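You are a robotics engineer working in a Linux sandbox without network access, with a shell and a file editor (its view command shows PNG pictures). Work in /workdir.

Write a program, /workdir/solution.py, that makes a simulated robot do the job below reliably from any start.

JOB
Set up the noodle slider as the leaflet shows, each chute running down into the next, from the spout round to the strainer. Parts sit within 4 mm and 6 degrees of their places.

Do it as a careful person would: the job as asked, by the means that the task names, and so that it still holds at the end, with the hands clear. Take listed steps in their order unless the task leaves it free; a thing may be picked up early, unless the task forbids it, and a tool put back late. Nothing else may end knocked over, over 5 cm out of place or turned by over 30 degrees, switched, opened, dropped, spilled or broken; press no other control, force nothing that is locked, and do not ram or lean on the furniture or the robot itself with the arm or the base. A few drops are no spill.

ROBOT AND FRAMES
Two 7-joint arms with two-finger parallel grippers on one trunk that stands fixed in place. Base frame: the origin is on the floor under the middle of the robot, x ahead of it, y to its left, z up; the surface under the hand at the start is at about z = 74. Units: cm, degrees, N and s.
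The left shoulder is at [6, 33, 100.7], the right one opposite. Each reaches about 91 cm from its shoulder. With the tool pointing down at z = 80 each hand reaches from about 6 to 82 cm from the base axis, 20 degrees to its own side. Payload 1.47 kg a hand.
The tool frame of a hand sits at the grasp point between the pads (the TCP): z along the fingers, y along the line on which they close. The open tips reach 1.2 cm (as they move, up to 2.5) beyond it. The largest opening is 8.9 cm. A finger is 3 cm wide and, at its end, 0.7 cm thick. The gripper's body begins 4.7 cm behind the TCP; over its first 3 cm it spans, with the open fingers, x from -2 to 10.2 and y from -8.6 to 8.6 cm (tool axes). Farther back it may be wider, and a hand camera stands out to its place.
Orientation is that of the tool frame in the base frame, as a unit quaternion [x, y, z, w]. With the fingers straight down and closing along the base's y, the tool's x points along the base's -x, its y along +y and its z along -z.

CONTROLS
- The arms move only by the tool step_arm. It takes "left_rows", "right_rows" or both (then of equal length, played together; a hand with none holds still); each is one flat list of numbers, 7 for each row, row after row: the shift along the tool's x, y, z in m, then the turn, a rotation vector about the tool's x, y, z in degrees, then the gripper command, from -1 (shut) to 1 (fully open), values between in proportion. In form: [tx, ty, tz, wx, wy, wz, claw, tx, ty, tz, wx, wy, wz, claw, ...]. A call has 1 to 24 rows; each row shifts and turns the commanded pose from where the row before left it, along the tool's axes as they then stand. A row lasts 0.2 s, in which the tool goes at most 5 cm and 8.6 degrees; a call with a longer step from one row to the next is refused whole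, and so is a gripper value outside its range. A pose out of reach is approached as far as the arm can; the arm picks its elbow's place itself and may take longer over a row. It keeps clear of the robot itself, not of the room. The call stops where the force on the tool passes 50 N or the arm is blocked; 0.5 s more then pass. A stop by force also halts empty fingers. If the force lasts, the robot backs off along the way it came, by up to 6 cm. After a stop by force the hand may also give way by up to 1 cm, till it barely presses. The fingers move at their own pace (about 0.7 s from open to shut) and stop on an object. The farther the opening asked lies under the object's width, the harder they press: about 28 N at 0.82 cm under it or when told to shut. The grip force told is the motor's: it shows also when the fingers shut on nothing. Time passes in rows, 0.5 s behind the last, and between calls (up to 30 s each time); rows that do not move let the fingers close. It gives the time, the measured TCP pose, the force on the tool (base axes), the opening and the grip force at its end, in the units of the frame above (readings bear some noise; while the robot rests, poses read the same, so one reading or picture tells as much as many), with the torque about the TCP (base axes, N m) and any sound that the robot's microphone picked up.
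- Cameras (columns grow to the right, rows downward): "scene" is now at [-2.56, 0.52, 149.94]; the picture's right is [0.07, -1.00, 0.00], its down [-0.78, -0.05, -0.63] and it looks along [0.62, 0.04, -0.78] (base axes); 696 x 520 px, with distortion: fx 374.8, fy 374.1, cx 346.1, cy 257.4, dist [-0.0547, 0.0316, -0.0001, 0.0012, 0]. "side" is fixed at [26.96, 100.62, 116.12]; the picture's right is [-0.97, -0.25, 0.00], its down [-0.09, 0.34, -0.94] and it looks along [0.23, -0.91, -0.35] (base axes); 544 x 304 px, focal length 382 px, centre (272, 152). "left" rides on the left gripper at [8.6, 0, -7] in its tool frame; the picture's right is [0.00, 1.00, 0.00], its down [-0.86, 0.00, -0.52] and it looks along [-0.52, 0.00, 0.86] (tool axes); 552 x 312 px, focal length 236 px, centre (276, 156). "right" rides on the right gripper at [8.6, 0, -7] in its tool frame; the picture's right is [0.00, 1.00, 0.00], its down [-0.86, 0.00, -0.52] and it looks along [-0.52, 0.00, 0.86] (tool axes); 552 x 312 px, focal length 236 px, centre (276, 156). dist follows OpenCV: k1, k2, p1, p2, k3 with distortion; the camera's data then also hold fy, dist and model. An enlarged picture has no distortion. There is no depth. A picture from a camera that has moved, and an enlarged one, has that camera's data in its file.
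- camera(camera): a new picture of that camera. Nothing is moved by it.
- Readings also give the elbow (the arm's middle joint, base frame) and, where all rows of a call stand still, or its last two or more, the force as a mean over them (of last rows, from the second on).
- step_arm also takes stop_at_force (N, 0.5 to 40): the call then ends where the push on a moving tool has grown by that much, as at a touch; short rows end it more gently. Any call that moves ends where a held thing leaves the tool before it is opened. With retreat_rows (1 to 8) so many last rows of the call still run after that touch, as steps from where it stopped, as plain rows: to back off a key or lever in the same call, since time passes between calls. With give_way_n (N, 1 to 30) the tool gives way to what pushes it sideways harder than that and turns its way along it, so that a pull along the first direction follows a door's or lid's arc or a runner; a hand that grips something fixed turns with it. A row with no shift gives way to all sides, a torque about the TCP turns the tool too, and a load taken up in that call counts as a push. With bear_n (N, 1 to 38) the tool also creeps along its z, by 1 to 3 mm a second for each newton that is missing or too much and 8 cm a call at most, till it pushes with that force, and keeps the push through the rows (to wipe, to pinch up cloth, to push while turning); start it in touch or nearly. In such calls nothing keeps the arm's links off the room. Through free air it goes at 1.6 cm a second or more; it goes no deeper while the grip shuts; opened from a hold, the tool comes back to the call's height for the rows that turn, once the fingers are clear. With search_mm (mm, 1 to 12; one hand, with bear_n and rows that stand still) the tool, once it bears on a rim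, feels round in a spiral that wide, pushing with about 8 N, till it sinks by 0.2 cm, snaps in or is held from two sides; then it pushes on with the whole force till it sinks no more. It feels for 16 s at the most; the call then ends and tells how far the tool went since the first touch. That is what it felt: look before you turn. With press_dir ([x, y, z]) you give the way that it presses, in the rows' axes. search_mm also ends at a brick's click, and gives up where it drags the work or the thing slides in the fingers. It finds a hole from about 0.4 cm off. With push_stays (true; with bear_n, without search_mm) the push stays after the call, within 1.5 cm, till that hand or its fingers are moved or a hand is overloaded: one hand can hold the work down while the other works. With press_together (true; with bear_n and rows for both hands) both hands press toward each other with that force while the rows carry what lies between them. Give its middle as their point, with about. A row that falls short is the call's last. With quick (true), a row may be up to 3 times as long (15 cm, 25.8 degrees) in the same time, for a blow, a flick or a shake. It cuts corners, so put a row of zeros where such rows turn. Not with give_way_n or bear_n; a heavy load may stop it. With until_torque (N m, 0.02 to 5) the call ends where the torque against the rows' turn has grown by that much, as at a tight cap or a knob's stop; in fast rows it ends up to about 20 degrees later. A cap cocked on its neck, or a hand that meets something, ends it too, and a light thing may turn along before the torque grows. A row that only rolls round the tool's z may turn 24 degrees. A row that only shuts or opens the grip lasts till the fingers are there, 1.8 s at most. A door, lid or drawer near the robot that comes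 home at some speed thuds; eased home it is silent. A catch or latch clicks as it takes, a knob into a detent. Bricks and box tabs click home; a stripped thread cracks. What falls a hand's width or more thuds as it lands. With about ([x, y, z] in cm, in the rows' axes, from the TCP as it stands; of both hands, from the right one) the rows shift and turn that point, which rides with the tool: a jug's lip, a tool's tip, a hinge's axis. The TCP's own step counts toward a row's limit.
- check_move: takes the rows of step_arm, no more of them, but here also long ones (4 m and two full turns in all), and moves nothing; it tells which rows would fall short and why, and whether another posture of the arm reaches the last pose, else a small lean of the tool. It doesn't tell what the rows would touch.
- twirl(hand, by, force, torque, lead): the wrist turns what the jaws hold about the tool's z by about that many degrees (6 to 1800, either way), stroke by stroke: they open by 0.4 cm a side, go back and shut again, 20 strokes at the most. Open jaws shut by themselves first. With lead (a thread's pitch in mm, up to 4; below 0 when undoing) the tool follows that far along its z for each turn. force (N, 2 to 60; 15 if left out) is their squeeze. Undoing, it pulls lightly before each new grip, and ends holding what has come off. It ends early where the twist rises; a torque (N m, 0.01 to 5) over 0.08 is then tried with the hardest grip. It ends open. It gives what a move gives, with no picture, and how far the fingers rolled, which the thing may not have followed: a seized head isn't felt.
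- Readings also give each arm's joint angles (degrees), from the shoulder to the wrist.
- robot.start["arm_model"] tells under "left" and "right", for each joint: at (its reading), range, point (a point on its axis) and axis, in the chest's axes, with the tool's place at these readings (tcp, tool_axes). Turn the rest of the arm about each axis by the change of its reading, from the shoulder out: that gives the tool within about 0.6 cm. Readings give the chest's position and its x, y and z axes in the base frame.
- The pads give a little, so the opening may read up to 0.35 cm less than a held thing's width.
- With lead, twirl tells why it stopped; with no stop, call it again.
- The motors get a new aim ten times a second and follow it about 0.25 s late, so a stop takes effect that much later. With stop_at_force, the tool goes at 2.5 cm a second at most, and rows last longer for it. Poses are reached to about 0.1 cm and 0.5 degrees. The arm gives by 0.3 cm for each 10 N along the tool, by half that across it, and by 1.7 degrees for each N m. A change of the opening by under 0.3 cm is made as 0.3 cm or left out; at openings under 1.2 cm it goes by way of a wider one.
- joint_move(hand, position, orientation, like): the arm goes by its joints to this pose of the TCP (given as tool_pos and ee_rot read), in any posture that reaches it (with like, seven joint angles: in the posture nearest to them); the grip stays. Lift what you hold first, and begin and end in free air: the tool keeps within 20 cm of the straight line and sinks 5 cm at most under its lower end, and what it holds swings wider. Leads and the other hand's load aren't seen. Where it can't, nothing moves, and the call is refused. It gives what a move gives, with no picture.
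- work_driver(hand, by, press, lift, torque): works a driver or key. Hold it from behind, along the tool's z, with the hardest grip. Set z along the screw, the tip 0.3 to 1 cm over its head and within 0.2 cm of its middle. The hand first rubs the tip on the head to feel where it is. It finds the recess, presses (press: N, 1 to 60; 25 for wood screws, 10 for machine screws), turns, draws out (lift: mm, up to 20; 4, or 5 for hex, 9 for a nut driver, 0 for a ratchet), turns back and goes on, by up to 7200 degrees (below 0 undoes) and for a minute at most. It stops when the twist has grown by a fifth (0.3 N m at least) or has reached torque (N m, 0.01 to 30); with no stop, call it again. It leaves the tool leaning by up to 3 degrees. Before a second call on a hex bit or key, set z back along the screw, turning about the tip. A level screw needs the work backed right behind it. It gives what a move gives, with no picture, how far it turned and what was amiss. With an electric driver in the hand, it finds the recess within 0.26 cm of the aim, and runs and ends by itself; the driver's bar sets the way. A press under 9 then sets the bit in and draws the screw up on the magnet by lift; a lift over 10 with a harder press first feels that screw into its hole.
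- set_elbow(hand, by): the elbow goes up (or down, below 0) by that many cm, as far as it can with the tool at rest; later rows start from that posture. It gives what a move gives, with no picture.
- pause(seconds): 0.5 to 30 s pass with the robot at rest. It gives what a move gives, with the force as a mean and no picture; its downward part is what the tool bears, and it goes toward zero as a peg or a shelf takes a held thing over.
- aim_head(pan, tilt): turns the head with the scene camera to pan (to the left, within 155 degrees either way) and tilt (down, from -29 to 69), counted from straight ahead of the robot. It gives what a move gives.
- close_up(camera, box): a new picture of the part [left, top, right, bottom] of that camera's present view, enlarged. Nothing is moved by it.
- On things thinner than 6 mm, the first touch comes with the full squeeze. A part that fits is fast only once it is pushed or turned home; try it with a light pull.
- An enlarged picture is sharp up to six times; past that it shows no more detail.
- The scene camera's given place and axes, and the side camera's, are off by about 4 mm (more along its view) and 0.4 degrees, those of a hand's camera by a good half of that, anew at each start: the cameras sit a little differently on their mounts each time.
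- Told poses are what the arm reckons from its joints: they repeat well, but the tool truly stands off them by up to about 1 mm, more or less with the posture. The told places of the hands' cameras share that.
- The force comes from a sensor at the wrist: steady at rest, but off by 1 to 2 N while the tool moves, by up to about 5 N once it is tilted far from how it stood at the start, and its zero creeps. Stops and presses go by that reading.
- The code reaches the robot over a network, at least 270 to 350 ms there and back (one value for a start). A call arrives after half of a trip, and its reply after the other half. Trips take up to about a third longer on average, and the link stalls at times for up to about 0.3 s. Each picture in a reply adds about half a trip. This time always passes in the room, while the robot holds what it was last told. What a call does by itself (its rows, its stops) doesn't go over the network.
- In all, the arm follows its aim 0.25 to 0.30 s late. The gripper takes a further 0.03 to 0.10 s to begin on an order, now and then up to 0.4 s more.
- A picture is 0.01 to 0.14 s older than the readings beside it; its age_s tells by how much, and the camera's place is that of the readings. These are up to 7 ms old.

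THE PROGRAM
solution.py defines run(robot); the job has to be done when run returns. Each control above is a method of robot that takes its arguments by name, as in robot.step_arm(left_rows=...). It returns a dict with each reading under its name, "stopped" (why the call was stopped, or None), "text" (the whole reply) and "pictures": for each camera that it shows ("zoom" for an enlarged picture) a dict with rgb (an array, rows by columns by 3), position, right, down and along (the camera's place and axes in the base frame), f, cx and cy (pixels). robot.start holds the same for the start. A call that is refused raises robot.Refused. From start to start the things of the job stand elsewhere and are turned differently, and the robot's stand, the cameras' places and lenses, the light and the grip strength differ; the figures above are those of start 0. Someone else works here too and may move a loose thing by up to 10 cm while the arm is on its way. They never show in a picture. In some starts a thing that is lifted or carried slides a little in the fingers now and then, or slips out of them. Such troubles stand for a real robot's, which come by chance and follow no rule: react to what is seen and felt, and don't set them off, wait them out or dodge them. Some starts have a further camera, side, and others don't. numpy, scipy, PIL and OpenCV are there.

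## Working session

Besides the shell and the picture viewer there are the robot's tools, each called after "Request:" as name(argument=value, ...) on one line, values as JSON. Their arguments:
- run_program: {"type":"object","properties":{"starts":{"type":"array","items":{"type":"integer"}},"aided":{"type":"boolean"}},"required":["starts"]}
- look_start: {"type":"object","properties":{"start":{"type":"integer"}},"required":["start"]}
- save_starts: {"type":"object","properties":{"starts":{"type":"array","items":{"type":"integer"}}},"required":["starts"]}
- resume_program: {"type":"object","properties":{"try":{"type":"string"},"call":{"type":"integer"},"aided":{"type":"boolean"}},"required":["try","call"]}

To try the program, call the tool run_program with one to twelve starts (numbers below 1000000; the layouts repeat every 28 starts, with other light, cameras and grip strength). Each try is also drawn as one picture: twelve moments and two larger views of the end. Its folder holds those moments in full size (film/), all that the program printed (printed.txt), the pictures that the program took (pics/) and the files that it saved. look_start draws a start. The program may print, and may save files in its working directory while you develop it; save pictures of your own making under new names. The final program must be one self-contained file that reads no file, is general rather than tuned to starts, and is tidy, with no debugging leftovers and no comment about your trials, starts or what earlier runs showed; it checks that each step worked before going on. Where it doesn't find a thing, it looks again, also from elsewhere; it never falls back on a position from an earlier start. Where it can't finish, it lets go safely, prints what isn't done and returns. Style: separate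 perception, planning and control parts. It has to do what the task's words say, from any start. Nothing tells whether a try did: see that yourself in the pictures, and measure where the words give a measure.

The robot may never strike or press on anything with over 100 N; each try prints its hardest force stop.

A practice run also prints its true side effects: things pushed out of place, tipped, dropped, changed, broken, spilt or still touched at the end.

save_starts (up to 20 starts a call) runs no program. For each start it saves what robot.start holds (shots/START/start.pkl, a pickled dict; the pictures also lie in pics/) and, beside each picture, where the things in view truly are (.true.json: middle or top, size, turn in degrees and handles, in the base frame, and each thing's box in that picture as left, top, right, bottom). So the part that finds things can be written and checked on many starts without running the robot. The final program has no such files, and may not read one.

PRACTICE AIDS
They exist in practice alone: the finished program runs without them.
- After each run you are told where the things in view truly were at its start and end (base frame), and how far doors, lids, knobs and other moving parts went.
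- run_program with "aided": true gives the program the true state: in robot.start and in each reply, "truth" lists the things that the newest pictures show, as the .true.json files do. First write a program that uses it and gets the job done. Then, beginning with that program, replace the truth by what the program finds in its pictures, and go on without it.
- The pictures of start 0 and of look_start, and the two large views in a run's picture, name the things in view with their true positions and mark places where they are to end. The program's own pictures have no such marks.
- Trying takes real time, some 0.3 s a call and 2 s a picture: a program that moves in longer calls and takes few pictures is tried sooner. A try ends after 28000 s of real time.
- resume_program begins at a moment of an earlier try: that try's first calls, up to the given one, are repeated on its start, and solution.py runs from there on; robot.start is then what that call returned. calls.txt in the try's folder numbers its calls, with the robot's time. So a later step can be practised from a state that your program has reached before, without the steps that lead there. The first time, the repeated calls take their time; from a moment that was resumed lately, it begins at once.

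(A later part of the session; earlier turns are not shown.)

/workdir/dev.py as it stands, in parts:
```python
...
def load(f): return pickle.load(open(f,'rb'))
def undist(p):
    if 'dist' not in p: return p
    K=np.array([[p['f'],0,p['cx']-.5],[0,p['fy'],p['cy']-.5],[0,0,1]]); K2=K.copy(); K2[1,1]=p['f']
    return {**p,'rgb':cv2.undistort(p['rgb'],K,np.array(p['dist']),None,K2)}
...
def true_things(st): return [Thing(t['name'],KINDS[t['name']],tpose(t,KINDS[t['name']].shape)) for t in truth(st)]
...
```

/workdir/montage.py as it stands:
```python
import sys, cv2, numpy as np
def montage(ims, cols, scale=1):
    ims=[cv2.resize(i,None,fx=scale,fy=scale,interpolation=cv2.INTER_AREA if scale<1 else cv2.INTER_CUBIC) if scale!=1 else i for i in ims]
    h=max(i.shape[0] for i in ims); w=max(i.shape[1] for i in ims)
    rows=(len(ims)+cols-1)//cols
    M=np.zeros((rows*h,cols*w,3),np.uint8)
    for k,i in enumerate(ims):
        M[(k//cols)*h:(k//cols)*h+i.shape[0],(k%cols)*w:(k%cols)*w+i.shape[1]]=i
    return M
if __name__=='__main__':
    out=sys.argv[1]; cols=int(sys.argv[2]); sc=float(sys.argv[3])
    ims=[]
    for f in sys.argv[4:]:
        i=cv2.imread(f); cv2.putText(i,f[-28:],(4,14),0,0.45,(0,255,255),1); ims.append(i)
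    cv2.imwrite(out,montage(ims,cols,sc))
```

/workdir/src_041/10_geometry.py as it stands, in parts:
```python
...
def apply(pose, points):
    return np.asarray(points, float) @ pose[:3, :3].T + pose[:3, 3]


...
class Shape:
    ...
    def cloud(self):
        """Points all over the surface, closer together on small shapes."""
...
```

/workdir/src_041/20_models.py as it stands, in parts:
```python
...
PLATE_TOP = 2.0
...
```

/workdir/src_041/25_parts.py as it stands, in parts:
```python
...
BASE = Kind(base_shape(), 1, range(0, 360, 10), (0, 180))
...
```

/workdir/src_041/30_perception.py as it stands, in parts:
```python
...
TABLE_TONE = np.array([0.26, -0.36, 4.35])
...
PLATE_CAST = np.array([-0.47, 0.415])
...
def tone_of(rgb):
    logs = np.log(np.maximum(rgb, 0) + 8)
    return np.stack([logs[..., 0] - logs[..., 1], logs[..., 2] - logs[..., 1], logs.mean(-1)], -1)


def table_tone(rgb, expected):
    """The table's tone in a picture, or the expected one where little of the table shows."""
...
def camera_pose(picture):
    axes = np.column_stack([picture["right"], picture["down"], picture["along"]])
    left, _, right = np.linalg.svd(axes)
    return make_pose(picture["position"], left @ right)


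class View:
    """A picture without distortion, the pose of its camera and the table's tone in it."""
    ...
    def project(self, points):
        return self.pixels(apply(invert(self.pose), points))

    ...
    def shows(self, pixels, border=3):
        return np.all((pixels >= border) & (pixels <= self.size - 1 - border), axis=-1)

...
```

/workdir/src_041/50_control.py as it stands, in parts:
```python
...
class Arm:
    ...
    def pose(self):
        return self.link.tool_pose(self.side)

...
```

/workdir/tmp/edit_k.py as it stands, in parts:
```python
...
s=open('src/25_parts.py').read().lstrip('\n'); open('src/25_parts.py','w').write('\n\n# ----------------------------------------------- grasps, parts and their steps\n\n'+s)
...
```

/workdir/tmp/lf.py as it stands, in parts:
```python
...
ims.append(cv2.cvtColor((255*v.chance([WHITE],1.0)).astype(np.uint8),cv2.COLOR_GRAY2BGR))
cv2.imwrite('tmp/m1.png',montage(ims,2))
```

```bash
cd /workdir && cat src/40_planning.py
```

```text
# ------------------------------------------------------------------ planning

SHOULDERS = {"left": np.array([6.0, 33.0, 100.7]), "right": np.array([6.0, -33.0, 100.7])}
PARKING = {side: shift(30, y, 112) @ turn(Z, 180) @ DOWN for side, y in (("left", 53), ("right", -53))}
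UPPER_ARM, FOREARM = np.array([5.25, 29.3]), np.array([-7.75, 34.25])     # across and along each link
WRIST_OFFSET, TOOL_LENGTH = 7.6, 24.68
HOVER = 7.0       # how far before a grasp the hand stops to look
LIFT = 3.8        # how high a part is raised off its place, and carried over its seat
FAR = 3.0         # clearances beyond this count the same


@dataclass
class Postures:
    joints: np.ndarray
    links: np.ndarray         # the elbow, the wrist and the back of the hand
    strain: np.ndarray        # 0 where the arm is at ease, over 1 where it can't hold the pose


def postures(side, tools):
    """The arm's postures, elbow up, for an array of tool poses."""
    tools = np.reshape(tools, (-1, 4, 4))
    along = tools[:, :3, 2]
    back = tools[:, :3, 3] - TOOL_LENGTH * along - SHOULDERS[side]
    upper, fore = np.hypot(*UPPER_ARM), np.hypot(*FOREARM)
    kink1, kink2 = np.arctan2(*UPPER_ARM), np.arctan2(*FOREARM)
    forearm = unit(back * (1, 1, 0))
    for _ in range(10):
        wrist = back + WRIST_OFFSET * unit(np.sum(forearm * along, 1, keepdims=True) * along - forearm)
        span, outward = np.linalg.norm(wrist, axis=1), unit(wrist * (1, 1, 0))
        bend = np.arccos(np.clip((span ** 2 - upper ** 2 - fore ** 2) / (2 * upper * fore), -1, 1))
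        lift = np.arccos(wrist[:, 2] / span) - np.arctan2(fore * np.sin(bend), upper + fore * np.cos(bend))
        pitch = (lift + bend - kink2)[:, None]
        forearm = np.sin(pitch) * outward + np.cos(pitch) * Z
    sideways = np.cross(Z, outward)
    hand = np.stack([np.cross(sideways, forearm), sideways, forearm], 1) @ (tools[:, :3, :3] * (-1, -1, 1))
    mirror = -1 if side == "left" else 1
    joints = np.degrees(np.column_stack([
        mirror * np.arctan2(wrist[:, 1], wrist[:, 0]), lift - kink1, 0 * lift, bend + kink1 - kink2,
        mirror * np.arctan2(hand[:, 1, 2], hand[:, 0, 2]), np.arccos(np.clip(hand[:, 2, 2], -1, 1)),
        mirror * np.arctan2(hand[:, 2, 1], -hand[:, 2, 0])]))
    elbow = upper * (np.sin(lift)[:, None] * outward + np.cos(lift)[:, None] * Z)
    strain = np.max([0 * span, (span - (upper + fore - 6)) / 4.5, (joints[:, 3] - 155) / 18, (35 - joints[:, 5]) / 23,
                     (np.abs(joints[:, 4]) - 45) / 55, (np.abs(joints[:, 6]) - 105) / 45], axis=0)
    return Postures(joints, np.stack([elbow, wrist, back], 1) + SHOULDERS[side], strain)


def limb_bodies(side, tool):
    """The upper arm and the forearm, from the elbow out."""
    elbow, wrist, _ = postures(side, tool).links[0]
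    return [(LIMB_SHAPE, pointing(elbow, end)) for end in (SHOULDERS[side], wrist)]


def poses_between(side, start, goal, shares):
    """Tool poses on the straight way; the hand rolls the way round that the wrist allows."""
    yaws, swings = [], []
    for pose, roll in zip((start, goal), postures(side, [start, goal]).joints[:, 6]):
        swings.append(unit(np.cross(-Z, pose[:3, 2])) * (180 - tilt_of(pose)))
        about = heading(pose[:3, 3] - SHOULDERS[side]) + (roll if side == "left" else -roll)
        yaws.append(about + wrap(heading((turn(-swings[-1]) @ pose)[:, 0]) - about))
    shares = np.asarray(shares, float)[:, None]
    swing = Rotation.from_rotvec(swings[0] + shares * (swings[1] - swings[0]), degrees=True)
    roll = Rotation.from_rotvec((180 + yaws[0] + shares * (yaws[1] - yaws[0])) * Z, degrees=True)
    poses = np.tile(np.eye(4), (len(shares), 1, 1))
    poses[:, :3, :3] = (swing * roll).as_matrix() @ DOWN[:3, :3]
    poses[:, :3, 3] = start[:3, 3] + shares * (goal[:3, 3] - start[:3, 3])
    return poses


def sweep_between(side, start, goal):
    """How far the tool goes and turns on the straight way."""
    poses = poses_between(side, start, goal, np.linspace(0, 1, 5))
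    return distance_between(start, goal), 4 * max(map(angle_between, poses, poses[1:]))


def straight_in(tool):
    """Tool poses on the way from the hover to a grasp."""
    return [tool @ shift(z=-back) for back in (0, 1.5, 3, 5, HOVER)]


class Load:
    """The hand at some opening, with the shape that it may hold and that shape's pose in the tool frame."""

    def __init__(self, opening, shape=None, pose=None):
        self.boxes = np.concatenate([finger_boxes(opening), HAND_BOXES])
        self.opening, self.shape, self.pose = opening, shape, pose


class Obstacles:
    def __init__(self, bodies, table=-np.inf):
        self.points = np.vstack([np.empty((0, 3))] + [apply(pose, shape.cloud) for shape, pose in bodies]).astype(np.float32)
        self.table = table

    def box_gap(self, frame, boxes):
        local = (self.points - frame[:3, 3].astype(np.float32)) @ frame[:3, :3].astype(np.float32)
        for axis in (2, 1, 0):
            local = local[(local[:, axis] > boxes[:, 0, axis].min() - FAR) & (local[:, axis] < boxes[:, 1, axis].max() + FAR)]
        outside = np.maximum(np.maximum(boxes[:, 0] - local[:, None], local[:, None] - boxes[:, 1]), 0)
        lowest = frame[2, 3] + (boxes * frame[2, :3]).min(1).sum(1).min()
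        return min(lowest - self.table, np.sqrt((outside ** 2).sum(2).min(initial=FAR ** 2)))

    def link_gap(self, start, end, radius):
        lowest = min(start[2], end[2]) - radius
        points = self.points[self.points[:, 2] > lowest - FAR] - start
        share = np.clip(points @ (end - start) / np.sum((end - start) ** 2), 0, 1)
        nearest = np.linalg.norm(points - share[:, None] * (end - start), axis=1).min(initial=FAR + radius)
        return min(lowest - self.table, nearest - radius)

    def gap(self, tool, links, load):
        """The clearance of arm, hand and load, up to FAR."""
        elbow, wrist, back = links
        gaps = [self.box_gap(tool, load.boxes), self.link_gap(elbow, wrist, 7.0), self.link_gap(wrist, back, 5.5),
                self.link_gap(back, apply(tool, (0, 0, -19)), 5.0)]
        if load.shape is not None:
            gaps.append(self.box_gap(tool @ load.pose, load.shape.boxes))
        return min(gaps)

    def least_gap(self, side, tools, load):
        return min(self.gap(tool, links, load) for tool, links in zip(tools, postures(side, tools).links))

    def hand_gap(self, tool, opening):
        """The clearance of the hand alone, on its straight way to or from the pose."""
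        return min(self.box_gap(pose, Load(opening).boxes) for pose in straight_in(tool))


@cache
def parked_partner(side):
    """The other arm, parked, as an obstacle."""
    other = next(other for other in SHOULDERS if other != side)
    return Obstacles(limb_bodies(other, PARKING[other]) + hand_bodies(PARKING[other], FULL_OPENING))


def plan_route(side, start, goal, load, obstacles, caution=1.0):
    """The shortest of the clear ways that rise, pass at most one via point and come down; None if none is.
    With less caution it passes things closer and strains the arm more."""
    ends = [(pose, obstacles.least_gap(side, [pose], load)) for pose in (start, goal)]
    if ends[1][1] < 0.02:
        return None
    most_strain = max(1.45 - 0.45 * caution, postures(side, [start, goal]).strain.max() + 0.05)
    rises = (0, 3, 6, 10, 15, 21, 28)
    nodes = [shift(z=rise) @ pose for pose in (start, goal) for rise in rises]
    middle = poses_between(side, start, goal, [0.5])[0]
    for x, y, z in itertools.product((32, 42, 52, 62)[load.shape is not None:], (-20, -10, 0, 10, 20), (14, 22, 30, 38, 46)):
        nodes.append(make_pose((x, middle[1, 3] + y, obstacles.table + z), middle[:3, :3]))

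    @cache
    def clear(a, b):
        length, angle = sweep_between(side, nodes[a], nodes[b])
        tools = poses_between(side, nodes[a], nodes[b], np.linspace(0, 1, int(length / 1.5 + angle / 6) + 2))
        posture = postures(side, tools)
        if posture.strain.max() > most_strain:
            return False
        for k in sorted(range(len(tools)), key=lambda k: (k % 4, -k)):
            funnels = [gap - 0.15 + 0.12 * caution * max(distance_between(tools[k], end) - 2, 0) for end, gap in ends]
            if obstacles.gap(tools[k], posture.links[k], load) < min(2.2, 3 * caution, *funnels):
                return False
        return True

    count, places = len(rises), np.array(nodes)[:, :3, 3]
    lengths = np.linalg.norm(places[:, None] - places, axis=2)
    vias = [[]] + [[k] for k in range(2 * count, len(nodes)) if postures(side, nodes[k]).strain[0] < 1]
    routes = [list(dict.fromkeys([0, up, *via, count + down, count]))
              for up in range(count) for down in range(count) for via in vias]
    for route in sorted(routes, key=lambda r: lengths[r[:-1], r[1:]].sum() + 3 * len(r) + 12 * (max(r) >= 2 * count)):
        legs = list(zip(route, route[1:]))
        if all(clear(*leg) for leg in [legs[0], legs[-1]] + legs[1:-1]):
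            return [nodes[k] for k in route[1:]]
    return None


def high_over(side, point):
    """An easy pose, fingers down, above all things on the table and as nearly over the point as the arm reaches."""
    out = (point - SHOULDERS[side])[:2]
    reach = np.clip(np.linalg.norm(out), 31, 53)
    return shift(*SHOULDERS[side][:2], 113) @ turn(Z, heading(out)) @ shift(reach) @ turn(Z, 180) @ DOWN


def cheapest(options, estimate, cost):
    """Gives the options of finite cost, the cheapest first; estimate is a lower bound that is quick to get."""
    waiting = []
    for number, option in enumerate(sorted(options, key=estimate)):
        while waiting and waiting[0][0] <= estimate(option):
            yield heapq.heappop(waiting)[2]
        if cost(option) < np.inf:
            heapq.heappush(waiting, (cost(option), number, option))
    yield from (option for _, _, option in sorted(waiting))


def crowding(gap, least):
    """The cost of a clearance."""
    return 2.5 * max(1 - gap / 1.8, 0) if gap > least else np.inf


def effort_of(side, tools, lift, steepest=60):
    """The cost of coming straight to each of the tool poses and rising from it."""
    strain = np.max([postures(side, t).strain for t in (tools, tools @ shift(z=-HOVER), shift(z=lift) @ tools)], axis=0)
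    slant = np.degrees(np.arccos(np.clip(-tools[:, 2, 2], -1, 1)))
    effort = 2 * strain ** 2 + slant / 48 + (np.maximum(slant - 40, 0) / 30) ** 2
    return np.where((strain < 1) & (slant < steepest), effort, np.inf)


@dataclass(eq=False)
class Reach:
    """A hand's way to a thing in some pose."""
    side: str
    thing: Thing
    grasp: Grasp
    tool: np.ndarray
    obstacles: Obstacles
    effort: float = 0.0

    @classmethod
    def options(cls, thing, pose, grasps, obstacles):
        tools = pose @ np.array([grasp.pose for grasp in grasps])
        return [cls(side, thing, grasp, tool, obstacles, effort + grasp.cost / 2) for side in SHOULDERS
                for grasp, tool, effort in zip(grasps, tools, effort_of(side, tools, LIFT)) if effort < np.inf]

    @property
    def above(self):
        return shift(z=LIFT) @ self.tool

    def resembles(self, other):
        close = distance_between(self.tool, other.tool) < 1 and angle_between(self.tool, other.tool) < 10
        return close and self.side == other.side

    def clearance(self, spare):
        """The room round the hand while its fingers are open by that much more than the thing's width;
        none if they brush against something as they shut."""
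        openings = self.grasp.width + np.arange(0, spare, 0.4)
        if any(self.obstacles.box_gap(self.tool, Load(opening).boxes) < 0.05 for opening in openings):
            return 0.0
        tools = straight_in(self.tool) + [self.above] * (not self.thing.held_by)
        return self.obstacles.least_gap(self.side, tools, Load(self.grasp.width + spare))


class Taking(Reach):
    @cached_property
    def room(self):
        """The clearance and the opening with which the fingers come in best."""
        own, best = Obstacles([(self.thing.kind.shape, self.tool @ invert(self.grasp.pose))]), (0.0, None)
        for spare in (2.4, 1.6, 1.0):
            if best[0] < spare / 2:
                gap = min(self.clearance(spare), 0.75 * spare)
                if gap > best[0] + 0.1 and own.hand_gap(self.tool, self.grasp.width + spare) > 0.15:
                    best = gap, self.grasp.width + spare
        return best

    @cached_property
    def cost(self):
        gap, ends = self.room[0], [self.tool @ shift(z=-HOVER), self.above]
        if gap and not self.thing.held_by and parked_partner(self.side).least_gap(self.side, ends, Load(FULL_OPENING)) < 1:
            return np.inf
        return self.effort + crowding(gap, 0.15) + 2 * (gap < 0.4)

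    def leads_to(self, tool, caution):
        """Whether the lifted thing can be carried to this tool pose."""
        load = Load(self.grasp.width, self.thing.kind.shape, invert(self.grasp.pose))
        return plan_route(self.side, self.above, tool, load, self.obstacles, caution) is not None


class Setting(Reach):
    @cached_property
    def cost(self):
        return self.effort + crowding(self.clearance(0.3), 0.05)


@dataclass
class Plan:
    """How a part is taken and set down: by one hand, or by two with a handover between them."""
    taking: Taking
    setting: Setting

    @property
    def estimate(self):
        return self.taking.effort + self.setting.effort + angle_between(self.taking.tool, self.setting.tool) / 400

    @property
    def cost(self):
        known = self.estimate + self.setting.cost - self.setting.effort
        return known + self.taking.cost - self.taking.effort if known < np.inf else known


def hands_fit(giving, taking):
    """The room that two hands have on one part while the one comes in and the other leaves."""
    if giving.pose[:3, 2] @ taking.pose[:3, 2] > 0.75:
        return 0.0
    gap = Obstacles(hand_bodies(giving.pose, giving.width)).hand_gap(taking.pose, taking.width + 1.6)
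    return gap and min(gap, Obstacles(hand_bodies(taking.pose, taking.width)).hand_gap(giving.pose, giving.width + 1.0) + 0.2)


class Planner:
    """Plans how a loose part gets to its place; bias(reach) makes some reaches cost more."""

    def __init__(self, scene, thing, place, obstacles, bias=lambda reach: 0):
        self.scene, self.thing, self.obstacles, self.bias = scene, thing, obstacles, bias
        self.settings = self.reaches(Setting, place, thing.kind.grasps)

    def reaches(self, sort, pose, grasps):
        reaches = sort.options(self.thing, pose, grasps, self.obstacles)
        for reach in reaches:
            reach.effort += self.bias(reach)
        return reaches

    def in_one_hand(self):
        """The plans without a handover, the best first."""
        plans = [Plan(taking, setting) for taking in self.reaches(Taking, self.thing.pose, self.thing.kind.grasps)
                 for setting in self.settings if (taking.side, taking.grasp.family) == (setting.side, setting.grasp.family)]
        return cheapest(plans, attrgetter("estimate"), attrgetter("cost"))

    def direct(self):
        plans = itertools.islice(self.in_one_hand(), 8)
        return next((plan for plan in plans if plan.taking.leads_to(plan.setting.above, 1.0)), None)

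    def by_handover(self):
        """Where no handover suits any taking, the plan at least gets the part lifted out to a better place."""
        takings = self.reaches(Taking, self.thing.pose, self.thing.kind.pinches + self.thing.kind.grasps)
        takings = list(itertools.islice(cheapest(takings, attrgetter("effort"), attrgetter("cost")), 30))
        pairs = ((taking, handover) for taking in takings if (handover := self.handover(taking.side, taking.grasp))
                 and taking.leads_to(handover.pose @ taking.grasp.pose, 0.3))
        if found := list(itertools.islice(pairs, 6)):
            taking, handover = min(found, key=lambda pair: pair[0].cost + pair[1].cost)
            return Plan(taking, handover.setting)
        settings = cheapest(self.settings, attrgetter("effort"), attrgetter("cost"))
        return next((Plan(takings[0], setting) for setting in settings if takings and setting.side != takings[0].side), None)

    def handover(self, side, giving):
        """How the other hand takes the part over from this one, which holds it by the given grasp."""
        fit = cache(lambda grasp: crowding(hands_fit(giving, grasp), 0.5))
        options = [(setting, grasp) for setting in self.settings if setting.side != side
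                   for grasp in self.thing.kind.grasps if grasp.family == setting.grasp.family]

        def cost(option):
            return fit(option[1]) + option[0].cost if fit(option[1]) < np.inf else np.inf

        tried = set()
        for setting, grasp in cheapest(options, lambda option: option[0].effort, cost):
            if grasp not in tried and len(tried) < 3:
                tried.add(grasp)
                if meeting := self.meeting({side: giving, setting.side: grasp}):
                    return Handover(grasp, meeting[1], setting, meeting[0] + cost((setting, grasp)))
        return None

    @cached_property
    def meeting_points(self):
        """Points in the air with their costs: low ones over a bare stretch of the table are best."""
        spots = [np.array([x, y, self.scene.table]) for x in range(34, 63, 7) for y in range(-32, 33, 8)]
        tall = self.obstacles.points[self.obstacles.points[:, 2] > self.scene.table + 1.5, :2]
        return [(height / 10 + 2 * (np.linalg.norm(tall - spot[:2], axis=1).min() < 6), shift(*spot + height * Z))
                for spot in spots if self.scene.on_table(spot, 10) for height in (10, 15, 21, 28)]

    def meeting(self, grasps):
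        """The cost and the part's pose at which the two hands best hold it by these grasps; None if there is none."""
        left, right = (grasps[side].pose for side in ("left", "right"))
        across = unit(right[:3, 2] - left[:3, 2])
        ahead = unit(np.cross(left[:3, 2] + right[:3, 2] + 0.01 * left[:3, 0], across))
        level = make_pose(rotation=[ahead, across, np.cross(ahead, across)]) @ shift(*-self.thing.kind.shape.centre)
        attitudes = [turn(Z, yaw) @ turn(X, roll) @ turn(Y, pitch) @ level
                     for yaw, roll, pitch in itertools.product((0, 30, -30, 60, -60), (0, 20, -20), range(0, 360, 30))]
        attitudes = [pose for pose in attitudes if max((pose @ left)[2, 2], (pose @ right)[2, 2]) < 0.2]
        costs, points = zip(*self.meeting_points)
        costs = np.repeat(costs, len(attitudes))
        poses = (np.array(points)[:, None] @ np.reshape(attitudes, (-1, 4, 4))).reshape(-1, 4, 4)
        for side, grasp in grasps.items():
            usable = costs < np.inf
            costs[usable] += effort_of(side, poses[usable] @ grasp.pose, 0, steepest=102)
        ranking = np.argsort(costs)[:min(80, np.sum(costs < np.inf))]
        return next(((costs[k], poses[k]) for k in ranking if self.has_room(poses[k], grasps)), None)

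    def has_room(self, pose, grasps):
        """Whether the part in this pose and the arms that hold it keep clear of all things and of each other."""
        ways = {side: straight_in(pose @ grasp.pose)[::4] for side, grasp in grasps.items()}
        left, right = (postures(side, ways[side]).links[0, 1] for side in ("left", "right"))
        if left[1] - right[1] < 15 or self.obstacles.box_gap(pose, self.thing.kind.shape.boxes) < 2.2:
            return False
        return all(obstacles.least_gap(side, ways[side], Load(grasps[side].width + 1.6)) > 2.2
                   for side, other in itertools.permutations(grasps)
                   for obstacles in (self.obstacles, Obstacles(limb_bodies(other, ways[other][0]))))


@dataclass
class Handover:
    grasp: Grasp              # of the hand that takes over
    pose: np.ndarray          # of the part while both hold it
    setting: Setting
    cost: float


def rank_parts(scene, step):
    """The loose parts that suit the step; first the one that leaves the best choice for the like steps to come."""
    parts = scene.loose(step.kind)
    if len(parts) < 2:
        return parts
    steps, costs = [s for s in scene.undone() if s.kind is step.kind], {}
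    for (k, later), part in itertools.product(enumerate(steps), parts):
        mounted = [(s.kind.shape, scene.base.pose @ s.place) for s in steps[:k]]
        obstacles = Obstacles([thing.body for thing in scene.placed(*(parts if k else [part]))] + mounted, scene.table)
        plan = next(Planner(scene, part, scene.base.pose @ later.place, obstacles).in_one_hand(), None)
        costs[part, k] = plan.cost if plan else 20 if k else 50
    orders = sorted(itertools.permutations(parts), key=lambda order: sum(costs[part, k] for k, part in enumerate(order)))
    return list(dict.fromkeys(order[0] for order in orders))


def resting_places(scene, thing, origin):
    """Poses in which a held thing can be left: in the holder, on a bare spot upright or as it lay, or where it lay."""
    kind, points = thing.kind, Obstacles([other.body for other in scene.placed()]).points[:, :2]
    origins = [] if origin is None else [origin]
    yield from (seat @ symmetry for seat in scene.holder_seats(kind) for symmetry in kind.symmetries())
    attitudes = [make_pose(rotation=pose[:3, :3]) @ shift(*-kind.shape.centre) for pose in (np.eye(4), *origins)]
    spots = [np.array([x, y, scene.table]) for x in range(32, 65, 4) for y in range(-44, 45, 4)]
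    rooms = [np.linalg.norm(points - spot[:2], axis=1).min() - kind.shape.radius for spot in spots]
    costs = [np.linalg.norm(spot - thing.centre) - 5 * min(room, 8) for room, spot in zip(rooms, spots)]
    for _, room, spot in sorted(zip(costs, rooms, spots), key=itemgetter(0)):
        if room > 2 and scene.on_table(spot, kind.shape.radius + 5):
            for attitude, yaw in itertools.product(attitudes, (0, 45, -45, 90, -90, 180)):
                yield shift(*spot) @ shift(z=-kind.shape.bottom(attitude)) @ turn(Z, yaw) @ attitude
    yield from origins


class SeatSearch:
    """Where a seat may lie off its measured place, as far as tries that came down on its rim have told."""

    def __init__(self, kind, seat):
        sides = max(kind.turns, 4)
        self.kind, self.walls = kind, np.array([(seat @ turn(Z, 360 * k / sides))[:2, 0] for k in range(sides)])
        self.offsets = kind.play * np.mgrid[-4:4.1:0.25, -4:4.1:0.25].reshape(2, -1).T
        self.chances = (1 + np.sum((self.offsets / kind.play) ** 2, axis=1)) ** -2

    def catching(self, aim, walls):
        """For each offset of the seat, the chance that a try at the aim comes down on one of these walls."""
        return 0.5 + 0.5 * np.tanh(2.5 * ((aim - self.offsets) @ walls.T).max(1) / self.kind.play - 0.75)

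    def aim(self):
        likely = self.offsets[np.argsort(-self.chances)[:100]]
        return min(likely, key=lambda aim: self.catching(aim, self.walls) @ self.chances)

    def note_miss(self, aim, touch):
        """touch is how far off its axis the part was borne; on a peg that is too little to tell the side."""
        touched = self.walls[self.walls @ touch > 0.9]
        if self.kind.entry == PEG_LENGTH or not len(touched):
            touched = self.walls
        self.chances = self.chances * (0.15 * self.catching(aim, self.walls) + 0.85 * self.catching(aim, touched))


def plan_viewpoints(side, point, distance, count, obstacles):
    """Tool poses, as different as can be, from which the empty hand's camera looks at the point."""
    azimuth = heading(point - SHOULDERS[side])
    tools = []
    for pitch, roll in itertools.product((10, -5, 25, 40, -20), (0, 20, -20, 45, -45, 95, -95)):
        camera = shift(*point) @ turn(Z, azimuth + 180 + roll) @ turn(Y, CAMERA_PITCH - pitch) @ DOWN
        camera[:3, :3] = (camera @ CAMERA_MOUNT)[:3, :3]
        tool = camera @ shift(z=-distance) @ invert(CAMERA_MOUNT)
        if postures(side, tool).strain[0] < 0.7 and obstacles.least_gap(side, [tool], Load(8.8)) > 2.5:
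            tools.append(tool)

    def apart(a, b):
        return angle_between(a, b) + 3 * distance_between(a @ CAMERA_MOUNT, b @ CAMERA_MOUNT)

    chosen = tools[:1]
    while len(chosen) < min(count, len(tools)):
        chosen.append(max(tools, key=lambda tool: min(apart(tool, other) for other in chosen)))
    return sorted(chosen, key=lambda tool: postures(side, tool).joints[0, 6])


def plan_glances(side, tool, opening, landmarks, obstacles, bodies):
    """Tool poses on either side of the given one, turned like it, from which the camera sees the landmarks."""
    level = turn(Z, heading(tool[:, 1]) - 90)

    def merit(offset):
        pose = shift(*apply(level, offset)) @ tool
        to_camera = invert(pose @ CAMERA_MOUNT)
        seen = apply(to_camera, landmarks)
        rays = seen / seen[:, 2:]
        depths = cast_rays(rays, [(shape, to_camera @ place) for shape, place in [(finger_shape(opening), pose), *bodies]])[0]
        share = np.mean((depths > seen[:, 2] - 0.3) & (np.abs(rays[:, :2]) < (1.05, 0.58)).all(1) & (seen[:, 2] > 0))
        return share - 0.03 * np.linalg.norm(np.abs(offset) - (0, 4.5, 0)), pose

    glances = []
    for sign in (1, -1):
        offsets = itertools.product((-6, -3, 0, 3, 6), sign * np.array([2.5, 4.5, 7]), (0, 2, 4, 8))
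        poses = (pose for _, pose in sorted(map(merit, offsets), key=itemgetter(0), reverse=True)
                 if postures(side, pose).strain[0] < 1 and obstacles.least_gap(side, [pose], Load(opening)) > 1.7)
        glances += itertools.islice(poses, 1)
    return glances
```

```bash
cd /workdir && cat tmp/e3.py; echo ------; cat tmp/e1.py; echo ------; cat tmp/e2.py; echo ------; cat dev.py; echo -----; cat dbg_a.py
```

```text
from e1 import *
for d in runs[12::2]+['046_start20']:
    F=[r for r in run_fits(d) if r['stage']=='calibrate']
    r=F[-1]; V=views_of(d,r['views']+[1,2,3,4,r['views'][0]-1]); vs,S,o=unpack(r,V); v=vs[0]
    plate=BASE.shape.cloud[np.isclose(BASE.shape.cloud[:, 2], PLATE_TOP)]
    px=v.project(apply(r['pose'],plate)); c,w=np.round(px[v.shows(px)]).astype(int).T
    t=np.median(tone_of(v.rgb[w,c]),axis=0)
    print(d,'tone',v.tone,'plate cast',t[:2]-PLATE_CAST,'diff',t-np.r_[PLATE_CAST,0]-v.tone,'wide',V[1].tone,V[3].tone)
v.tone=np.r_[t[:2]-PLATE_CAST,v.tone[2]]
f=fit_pose(vs,S,r['guess'],r['spread'],o); print(f.quality,f.support,f.pose[:3,3])
------
from dev import *
import sys
runs=sorted(d.split('/')[1] for d in glob.glob('runs/0[34]*/log.pkl') if d[5:8] in ('036','037','038','039','040','046'))
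def views_of(d,ns):
    out={}
    for e in load(f'runs/{d}/log.pkl'):
        if e[0]=='view' and e[1] in ns:
            _,n,cam,f,mid,pose,tone,err=e
            v=View({'rgb':cv2.imread(f'runs/{d}/v{n:03d}.png')[:,:,::-1],'f':f,'cx':mid[0]+.5,'cy':mid[1]+.5},pose,tone); v.camera=cam; v.error=err; out[n]=v
    return out
if __name__=='__main__':
  for d in runs:
    F=[r for r in run_fits(d) if r['stage']=='calibrate']
    r=F[-1]; V=views_of(d,r['views']); vs,S,o=unpack(r,V)
    if vs[0].camera!='scene': continue
    seen=F[0]['guess']; sp=r['spread']
    a=fit_pose(vs,S,seen,sp,o); b=fit_pose(vs,S,r['pose'],sp,o); c=fit_pose(vs,S,a.pose,sp,o)
    print(d,'old %.2f/%.2f'%(r['quality'],r['support']),'refit %.2f/%.2f'%(b.quality,b.support),'seen %.2f/%.2f'%(a.quality,a.support),'refit %.2f/%.2f'%(c.quality,c.support),'%.2f'%distance_between(a.pose,r['pose']),flush=True)
------
from e1 import *
for d in runs:
    F=[r for r in run_fits(d) if r['stage']=='measure' and r['shape'] in ('p0','p1','p2','p3','riser') and r['spread'][-1]==10]
    groups={}
    for r in F: groups.setdefault(tuple(r['views']),[]).append(r)
    V=views_of(d,{n for k in groups for n in k}); line=[]
    for k,rs in groups.items():
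        r=max(rs,key=lambda r:r['support']); vs,S,o=unpack(r,V); kind=SH[r['shape']]
        fs=[fit_pose(vs,S,g,r['spread'],o,g@shift(*S.centre)) for g in kind.alike(r['pose'])]
        b=max(fs,key=lambda f:f.support); ang=angle_between(kind.nearest(b.pose,r['pose']),r['pose'])
        rival=max([f.support for f in fs if angle_between(kind.nearest(f.pose,b.pose),b.pose)>8],default=0)
        line.append('%s:%.2f'%(r['shape'],rival/b.support)+('' if ang<3 else '[v%d %.0fdeg s%.2f>%.2f]'%(k[0],ang,r['support'],b.support)))
    print(d,*line,flush=True)
------
import glob,json,pickle,time,os
for _f in sorted(glob.glob('/workdir/src/*.py')):
    if os.path.basename(_f)<os.environ.get('UPTO','99'): exec(compile(open(_f).read(),_f,'exec'))
from montage import montage
np.set_printoptions(precision=2,suppress=True,linewidth=200)
def load(f): return pickle.load(open(f,'rb'))
def undist(p):
    if 'dist' not in p: return p
    K=np.array([[p['f'],0,p['cx']-.5],[0,p['fy'],p['cy']-.5],[0,0,1]]); K2=K.copy(); K2[1,1]=p['f']
    return {**p,'rgb':cv2.undistort(p['rgb'],K,np.array(p['dist']),None,K2)}
def mkview(p,corr=np.eye(4)):
    if isinstance(p,str): p=load(p)
    p=undist(p); return View(p,camera_pose(p)@corr,table_tone(p['rgb'],TABLE_TONE))
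def overlay(v,bodies,others=(),scale=1.0,text=''):
    im=cv2.resize(np.ascontiguousarray(v.rgb[:,:,::-1].clip(0,255).astype(np.uint8)),None,fx=scale,fy=scale,interpolation=cv2.INTER_CUBIC)
    for S,T in bodies:
        pts=visible_edges(v,S,T,others)[0]
        for u in v.project(apply(T,pts)): cv2.circle(im,tuple(np.round(((u+.5)*scale-.5)*8).astype(int).tolist()),4,(255,0,255),-1,cv2.LINE_AA,3)
    cv2.putText(im,text,(4,14),0,.45,(0,255,255),1)
    return im
def truth(st):
    d={}
    for f in glob.glob(f'/workdir/shots/{st}/pics/*.true.json'):
        for t in json.load(open(f))['things']: d[(t['name'],tuple(t['centre']))]=t
    return list(d.values())
def tpose(t,S):
    return shift(t['centre'][0],t['centre'][1],t['foot_top_z'][0])@turn(Z,t['yaw'])@shift(-S.centre[0],-S.centre[1])
KINDS={'shortest pillar':PILLARS[0],'short pillar':PILLARS[1],'tall pillar':PILLARS[2],'tallest pillar':PILLARS[3],'noodle chute':CHUTE,'water pump':PUMP,'noodle strainer':STRAINER,'dipping cup':CUP,'riser pipe':RISER,'water spout':SPOUT,'slider base':BASE,'pillar holder':HOLDER,'slider leaflet':LEAFLET}
def true_things(st): return [Thing(t['name'],KINDS[t['name']],tpose(t,KINDS[t['name']].shape)) for t in truth(st)]
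def run_views(d):
    out={}
    for e in load(f'runs/{d}/log.pkl'):
        if e[0]=='view':
            _,n,cam,f,mid,pose,tone,err=e
            v=View({'rgb':cv2.imread(f'runs/{d}/v{n:03d}.png')[:,:,::-1],'f':f,'cx':mid[0]+.5,'cy':mid[1]+.5},pose,tone); v.camera=cam; v.error=err; out[n]=v
    return out
SH={"base": BASE, "holder": HOLDER, "leaflet": LEAFLET, "carton": CARTON, "riser": RISER, "cup": CUP, "strainer": STRAINER, "pump": PUMP, "chute": CHUTE, "spout": SPOUT, **{f"p{k}": p for k, p in enumerate(PILLARS)}}
def shp(n): return SH[n].shape if isinstance(n,str) else finger_shape(n)
def run_fits(d): return [e[1] for e in load(f'runs/{d}/log.pkl') if e[0]=='fit']
def unpack(r,V):
    vs=[V[n] for n in r['views']]
    for v,s in zip(vs,r['screens']): v.screens=[(shp(n),p) for n,p in s]
    return vs,shp(r['shape']),[(shp(n),p) for n,p in r['others']]
-----
_SHAPES = {"base": BASE, "holder": HOLDER, "leaflet": LEAFLET, "carton": CARTON, "riser": RISER, "cup": CUP, "strainer": STRAINER, "pump": PUMP, "chute": CHUTE, "spout": SPOUT, **{f"p{k}": p for k, p in enumerate(PILLARS)}}
def _name(shape):
    for n, k in _SHAPES.items():
        if k.shape is shape: return n
    return round(float(np.abs(shape.corners[:, 1]).min() * 2), 1)
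_fit_pose = fit_pose
_last = [None]
def fit_pose(views, shape, guess, spread, others=(), axes=None):
    fit = _fit_pose(views, shape, guess, spread, others, axes)
    fit.record = dict(views=[v.number for v in views], shape=_name(shape), guess=guess, spread=spread, others=[(_name(s), p) for s, p in others],
                      screens=[[(_name(s), p) for s, p in v.screens] for v in views], axes=axes, pose=fit.pose, quality=fit.quality, support=fit.support, firmness=fit.firmness, stage=_stage[-1])
    _LOG.append(("fit", fit.record)); _last[0] = fit
    return fit
_credit = credit
def credit(views, shape, fit, others):
    c = _credit(views, shape, fit, others); _last[0] = fit; fit.record["credit"] = c
    return c
_stage = [""]
_out = open("detail.txt", "w")
def _say(*a):
    print(*a, file=_out, flush=True)
def _staged(cls, name):
    old = getattr(cls, name)
    def new(self, *a, **k):
        _stage.append(name)
        try: return old(self, *a, **k)
        finally: _stage.pop()
    setattr(cls, name, new)
def _before(cls, name, first):
    old = getattr(cls, name)
    def new(self, *a, **k):
        first(self, *a, **k); return old(self, *a, **k)
    setattr(cls, name, new)
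_init = Trouble.__init__
def _trouble(self, text):
    _say("   !! call", _calls[0], text); _init(self, text)
Trouble.__init__ = _trouble
def _delta(a, b): return "d%s r%s" % (b[:3, 3] - a[:3, 3], rotation_vector(b @ invert(a)).round(1))
def _fitline(tag):
    f = _last[0]; r = f.record
    _say("  ", tag, "v", r["views"], "q %.2f f %.2f s %.2f c %.2f" % (f.quality, f.firmness, f.support, r.get("credit", -1)), _delta(r["guess"], f.pose))
_calls = [0]
def _called(self, reply, control, **k):
    _calls[0] += 1
    if reply.get("stopped"): _say("   stop at call", _calls[0], reply["stopped"][:110])
    for line in reply["text"].split("\n"):
        if "out of reach" in line or "sound" in line or "heard" in line: _say("   NOTE call", _calls[0], line[:200])
    if control == "joint_move" and abs(reply[k["hand"] + "_joint angles"][2]) > 8: _say("   jump call", _calls[0], _posture(_job[0].arms[k["hand"]]))
    if control == "set_elbow": _say("   elbow by %.1f" % k["by"], _posture(_job[0].arms[k["hand"]]))
    if "truth" in reply: _LOG.append(("truth", _calls[0], reply["truth"]))
    if _calls[0] % 100 == 0: _pk.dump(_LOG, open("log.pkl", "wb"))
_wrap(Link, "call", _called)
_job = [None]
_wrap(Job, "__init__", lambda self, r, robot: _job.__setitem__(0, self))
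_old_update = Scene.update
def _show(t): return (t.name[:9], *np.round(t.centre, 1).tolist(), round(heading(t.pose[:, 0])), round(tilt_of(t.pose)))
def _update(self, views):
    before = {t: t.pose for t in self.fixtures + self.parts}
    _old_update(self, views)
    _say("   survey v", views[0].number, "lost", [t.name for t in before if t.lost], "changed", [_show(t) for t in before if t.pose is not before[t]])
Scene.update = _update
_wrap(Scene, "review", lambda self, r, thing, views: thing.lost and _fitline("review lost " + thing.name))
_wrap(Scene, "traces_of", lambda self, r, part, views: _say("   traces of", part.name, np.round(r, 1).tolist()))
_wrap(Scene, "locate", lambda self, r, part, views: (_say("   locate v", [v.number for v in views], "LOST" if part.lost else _show(part)), _fitline("  last fit")))
def _cal(self, r):
    _say(*[(c, e[:3, 3], rotation_vector(e)) for c, e in self.eyes.errors.items()], self.scene.base.pose[:3, 3], heading(self.scene.base.pose[:, 0]))
_wrap(Job, "calibrate", _cal)
_before(Job, "mount", lambda self, step: _say("==", step.name, "call", _calls[0], "t", self.link.readings["clock"]))
_before(Job, "put_down", lambda self, arm: _say("   PUT DOWN call", _calls[0]))
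_before(Job, "hand_over", lambda self, arm, step: _say("   HANDOVER call", _calls[0]))
_before(Job, "set_in", lambda self, arm, goal: _say("   set in at", goal[:3, 3], "call", _calls[0]))
_wrap(Planner, "handover", lambda self, h, side, g: h and self.thing.held_by and _say("   meeting", apply(h.pose, self.thing.kind.shape.centre), "cost %.1f" % h.cost, "slants %.0f %.0f" % (180 - tilt_of(h.pose @ g.pose), 180 - tilt_of(h.pose @ h.grasp.pose)), "lean %.0f" % (180 - tilt_of(h.grasp.pose))))
_wrap(Scene, "measure", lambda self, r, *a, **k: _fitline("measure"))
_wrap(Scene, "measure_hold", lambda self, r, kind, views, tool, hold: (_fitline("hold"), r is not None and (distance_between(r, hold) > 0.4 or angle_between(r, hold) > 4) and _say("   HOLD MOVED", _delta(hold, r))))
_wrap(Scene, "measure_seat", lambda self, r, *a, **k: _fitline("seat"))
_wrap(Job, "approach", lambda self, t, *a: _say("   plan", t.side, "cost %.1f gap %.2f w %.2f slant %.0f" % (t.cost, t.room[0], t.grasp.width, 180 - tilt_of(t.tool)), "set by", self.plan.setting.side, _posture(self.arms[t.side])))
def _posture(arm):
    p = postures(arm.side, arm.pose)
    return "J %s model J7 %.0f elbow off %.0f" % (np.round(arm.link.readings[arm.side + "_joint angles"]).astype(int), p.joints[0, 6], np.linalg.norm(p.links[0, 0] - arm.link.readings[arm.side + "_elbow"]))
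_wrap(Job, "let_go", lambda self, r, arm: _say("   left at", _posture(arm)))
_wrap(Arm, "set_opening", lambda self, r, o: _say("   opening %.2f ->" % o, self.width, "F", self.link.readings[self.side + "_contact_force"], "call", _calls[0]))
_wrap(Arm, "feel", lambda self, r, goal, **k: r and _say("   feel", r, _delta(goal, self.pose), "F", self.link.readings[self.side + "_contact_force"], "M", self.link.readings[self.side + "_moment"]))
_trace = []
_wrap(Arm, "lower_into", lambda self, r, tool: (_trace.clear(), _trace.extend([(self.pose @ self.hold - tool @ self.hold)[:3, 3], "a%.1f" % angle_between(self.pose, tool), round(self.upward_force, 1)])))
_aim = [0]
_wrap(SeatSearch, "aim", lambda self, r: _aim.__setitem__(0, r))
_wrap(Arm, "slide", lambda self, r, *a, **k: _trace.append(round(float(self.upward_force), 1)))
_wrap(Arm, "poke", lambda self, r, tool, most: _say("   poke", r[0] == 0, "%.2f" % r[0], "aim", _aim[0], "touch", r[1], "<%.1f" % most, *_trace))
def _sits(self, r, step, pose):
    if _stage[-1] != "find":
        place = step.kind.nearest(self.place_of(step) @ step.sags[0], pose)
        _say("   SITS", r, apply(pose, step.kind.shape.centre) - apply(place, step.kind.shape.centre), rotation_vector(pose @ invert(place)).round(1))
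_wrap(Scene, "sits_right", _sits)
for _n in ("review", "find", "locate", "measure", "measure_hold", "measure_seat"): _staged(Scene, _n)
_staged(Job, "calibrate")
```

```bash
cd /workdir && ls shots | tr '\n' ' '; cat > tmp/e4.py <<'E'
from dev import *
import os
sts=sorted(int(s) for s in os.listdir('shots') if s.isdigit())
ims=[]
for st in sts:
    S=load(f'shots/{st}/start.pkl'); T=true_things(st)
    base=[t for t in T if t.kind is BASE][0]
    p=undist(S['pictures']['scene']); v=View(p,camera_pose(p),TABLE_TONE)
    plate=BASE.shape.cloud[np.isclose(BASE.shape.cloud[:, 2], PLATE_TOP)]
    px=v.project(apply(base.pose,plate)); c,w=np.round(px[v.shows(px)]).astype(int).T
    pt=np.median(tone_of(v.rgb[w,c]),axis=0)
    g=np.array([(x,y,74.) for x in np.arange(46,76,1.) for y in np.arange(-40,40,1.)])
    px=v.project(g); c,w=np.round(px[v.shows(px)]).astype(int).T
    tt=np.median(tone_of(v.rgb[w,c]),axis=0)
    old=table_tone(p['rgb'],TABLE_TONE)
    line=f'{st} bx {base.pose[0,3]:.0f} plate {pt[:2]-PLATE_CAST} table {tt} old-new {old-tt}'
    for cam in ('left','right'):
        q=S['pictures'].get(cam)
        if q: line+=f' {cam} {table_tone(q["rgb"],TABLE_TONE)}'
    print(line, '***' if np.linalg.norm((old-tt)[:2])>0.05 else '')
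E
./py tmp/e4.py
```

```text
0 1 10 11 12 13 14 15 16 17 18 19 2 20 21 22 23 24 25 289 291 292 293 299 3 300 304 327 328 332 355 356 360 383 384 388 4 411 412 439 440 467 468 495 496 5 523 524 551 552 579 580 6 607 608 636 664 692 7 720 748 776 8 804 832 9 0 bx 50 plate [ 0.29 -0.41] table [ 0.28 -0.43  4.26] old-new [ 0.04 -0.02 -0.01] left [ 0.27 -0.39  4.46] right [ 0.26 -0.37  4.43] 
1 bx 45 plate [ 0.3  -0.36] table [ 0.1  -0.33  4.68] old-new [ 0.21 -0.04 -0.16] left [ 0.28 -0.36  4.46] right [ 0.28 -0.36  4.41] ***
2 bx 50 plate [ 0.25 -0.29] table [ 0.19 -0.3   4.17] old-new [ 0.09 -0.02  0.01] left [ 0.23 -0.28  4.6 ] right [ 0.24 -0.31  4.28] ***
3 bx 45 plate [ 0.2  -0.33] table [ 0.15 -0.34  4.23] old-new [ 0.08 -0.01 -0.05] left [ 0.23 -0.34  4.07] right [ 0.19 -0.3   4.42] ***
4 bx 45 plate [ 0.21 -0.32] table [ 0.16 -0.32  4.32] old-new [ 0.07 -0.01 -0.05] left [ 0.23 -0.33  4.6 ] right [ 0.27 -0.35  4.41] ***
5 bx 50 plate [ 0.18 -0.29] table [ 0.13 -0.29  4.42] old-new [ 0.08 -0.01 -0.15] left [ 0.2  -0.28  4.44] right [ 0.19 -0.29  4.41] ***
6 bx 45 plate [ 0.21 -0.32] table [ 0.1  -0.32  4.33] old-new [ 0.12 -0.02 -0.06] left [ 0.27 -0.34  4.48] right [ 0.26 -0.31  4.36] ***
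7 bx 45 plate [ 0.25 -0.32] table [ 0.19 -0.32  4.38] old-new [ 0.08 -0.02 -0.06] left [ 0.26 -0.34  4.44] right [ 0.25 -0.33  4.3 ] ***
8 bx 50 plate [ 0.23 -0.33] table [ 0.21 -0.33  4.28] old-new [ 0.04 -0.02 -0.01] left [ 0.23 -0.33  4.56] right [ 0.22 -0.33  4.28] 
9 bx 55 plate [ 0.34 -0.41] table [ 0.3  -0.43  4.3 ] old-new [ 0.06 -0.01 -0.07] left [ 0.26 -0.35  4.64] right [ 0.29 -0.36  4.23] ***
10 bx 45 plate [ 0.25 -0.35] table [ 0.2  -0.35  4.28] old-new [ 0.07 -0.02 -0.  ] left [ 0.3  -0.39  4.33] right [ 0.26 -0.36  4.27] ***
11 bx 55 plate [ 0.24 -0.36] table [ 0.18 -0.36  4.36] old-new [ 0.07 -0.02 -0.11] left [ 0.29 -0.37  4.57] right [ 0.25 -0.38  4.5 ] ***
12 bx 55 plate [ 0.23 -0.36] table [ 0.16 -0.37  4.52] old-new [ 0.09 -0.02 -0.21] left [ 0.3  -0.41  4.48] right [ 0.25 -0.39  4.39] ***
13 bx 55 plate [ 0.25 -0.37] table [ 0.21 -0.37  4.44] old-new [ 0.06 -0.02 -0.1 ] left [ 0.26 -0.34  4.52] right [ 0.24 -0.34  4.49] ***
14 bx 45 plate [ 0.26 -0.31] table [ 0.23 -0.31  4.29] old-new [ 0.05 -0.01 -0.04] left [ 0.22 -0.29  4.54] right [ 0.22 -0.28  4.48] ***
15 bx 45 plate [ 0.21 -0.28] table [ 0.18 -0.29  4.27] old-new [ 0.06 -0.01 -0.  ] left [ 0.26 -0.28  4.5 ] right [ 0.24 -0.32  4.38] ***
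16 bx 45 plate [ 0.18 -0.28] table [ 0.18 -0.27  4.38] old-new [ 0.02 -0.01 -0.05] left [ 0.23 -0.29  4.44] right [ 0.19 -0.28  4.31] 
17 bx 50 plate [ 0.2 -0.3] table [ 0.16 -0.29  4.36] old-new [ 0.05 -0.02  0.01] left [ 0.23 -0.32  4.55] right [ 0.22 -0.33  4.42] ***
18 bx 45 plate [ 0.27 -0.32] table [ 0.17 -0.3   4.27] old-new [ 0.12 -0.03 -0.06] left [ 0.26 -0.31  4.57] right [ 0.25 -0.33  4.49] ***
19 bx 65 plate [ 0.25 -0.34] table [ 0.18 -0.31  4.43] old-new [ 0.09 -0.04 -0.12] left [ 0.21 -0.3   4.68] right [ 0.26 -0.34  4.55] ***
20 bx 65 plate [ 0.16 -0.28] table [ 0.1  -0.25  4.26] old-new [ 0.13 -0.16 -0.42] left [ 0.23 -0.32  4.66] right [ 0.21 -0.31  4.64] ***
21 bx 50 plate [ 0.21 -0.31] table [ 0.08 -0.3   4.37] old-new [ 0.14 -0.02 -0.08] left [ 0.24 -0.33  4.53] right [ 0.31 -0.36  4.41] ***
22 bx 50 plate [ 0.22 -0.3 ] table [ 0.17 -0.32  4.27] old-new [ 0.08 -0.01 -0.1 ] left [ 0.27 -0.35  4.52] right [ 0.24 -0.33  4.38] ***
23 bx 50 plate [ 0.22 -0.31] table [ 0.06 -0.31  4.34] old-new [ 0.18 -0.02 -0.1 ] left [ 0.27 -0.33  4.62] right [ 0.25 -0.33  4.44] ***
24 bx 55 plate [ 0.22 -0.34] table [ 0.16 -0.32  4.52] old-new [ 0.07 -0.03 -0.13] left [ 0.27 -0.35  4.66] right [ 0.23 -0.34  4.43] ***
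25 bx 50 plate [ 0.33 -0.37] table [ 0.34 -0.38  4.4 ] old-new [ 0.02 -0.01 -0.06] left [ 0.32 -0.38  4.51] right [ 0.27 -0.36  4.36] 
289 bx 55 plate [ 0.19 -0.32] table [ 0.12 -0.32  4.33] old-new [ 0.1  -0.02 -0.18] left [ 0.21 -0.3   4.55] right [ 0.21 -0.32  4.38] ***
291 bx 55 plate [ 0.22 -0.31] table [ 0.13 -0.31  4.31] old-new [ 0.11 -0.03 -0.1 ] left [ 0.27 -0.32  4.55] right [ 0.25 -0.34  4.65] ***
292 bx 55 plate [ 0.18 -0.27] table [ 0.12 -0.27  4.38] old-new [ 0.09 -0.02 -0.15] left [ 0.23 -0.3   4.36] right [ 0.2  -0.27  4.38] ***
293 bx 55 plate [ 0.21 -0.32] table [ 0.17 -0.32  4.4 ] old-new [ 0.07 -0.02 -0.12] left [ 0.23 -0.33  4.41] right [ 0.22 -0.32  4.48] ***
299 bx 65 plate [ 0.25 -0.34] table [ 0.21 -0.33  4.39] old-new [ 0.05 -0.02 -0.17] left [ 0.29 -0.37  4.56] right [ 0.25 -0.36  4.6 ] ***Traceback (most recent call last):
  File "/workdir/tmp/e4.py", line 7, in <module>
    base=[t for t in T if t.kind is BASE][0]
         ~~~~~~~~~~~~~~~~~~~~~~~~~~~~~~~~^^^
IndexError: list index out of range
```

```bash
cd /workdir && ls shots/3 shots/300 shots/300/pics; python - <<'E'
import json,glob
for f in glob.glob('/workdir/shots/300/pics/*.true.json'):
    print(f,[(t['name']) for t in json.load(open(f))['things']])
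E
cat > tmp/e5.py <<'E'
from dev import *
ims=[]
for st in (20,300,328,356,384,412,440,468,496):
    S=load(f'shots/{st}/start.pkl'); im=np.ascontiguousarray(S['pictures']['scene']['rgb'][:,:,::-1]); cv2.putText(im,str(st),(4,24),0,.8,(0,255,255),2); ims.append(cv2.resize(im,None,fx=.7,fy=.7))
cv2.imwrite('tmp/m1.png',np.vstack([np.hstack(ims[k:k+3]) for k in (0,3,6)]))
E
./py tmp/e5.py
```

```text
shots/3:
pics
start.pkl

shots/300:
pics
start.pkl

shots/300/pics:
000_left.json
000_left.png
000_left.true.json
000_right.json
000_right.png
000_right.true.json
000_scene.json
000_scene.png
000_scene.true.json
000_side.json
000_side.png
000_side.true.json
/workdir/shots/300/pics/000_side.true.json ['shortest pillar', 'noodle chute', 'short pillar', 'noodle chute', 'tall pillar', 'noodle chute', 'tallest pillar', 'noodle chute', 'water pump', 'noodle strainer', 'dipping cup', 'riser pipe', 'water spout', 'pillar holder']
/workdir/shots/300/pics/000_scene.true.json ['shortest pillar', 'noodle chute', 'short pillar', 'noodle chute', 'tall pillar', 'noodle chute', 'tallest pillar', 'noodle chute', 'water pump', 'noodle strainer', 'dipping cup', 'riser pipe', 'water spout', 'pillar holder']
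/workdir/shots/300/pics/000_right.true.json ['shortest pillar', 'noodle chute', 'short pillar', 'noodle chute', 'tall pillar', 'noodle chute', 'tallest pillar', 'noodle chute', 'water pump', 'noodle strainer', 'dipping cup', 'riser pipe', 'water spout', 'pillar holder']
/workdir/shots/300/pics/000_left.true.json ['shortest pillar', 'noodle chute', 'short pillar', 'noodle chute', 'tall pillar', 'noodle chute', 'tallest pillar', 'noodle chute', 'water pump', 'noodle strainer', 'dipping cup', 'riser pipe', 'water spout', 'pillar holder']
```

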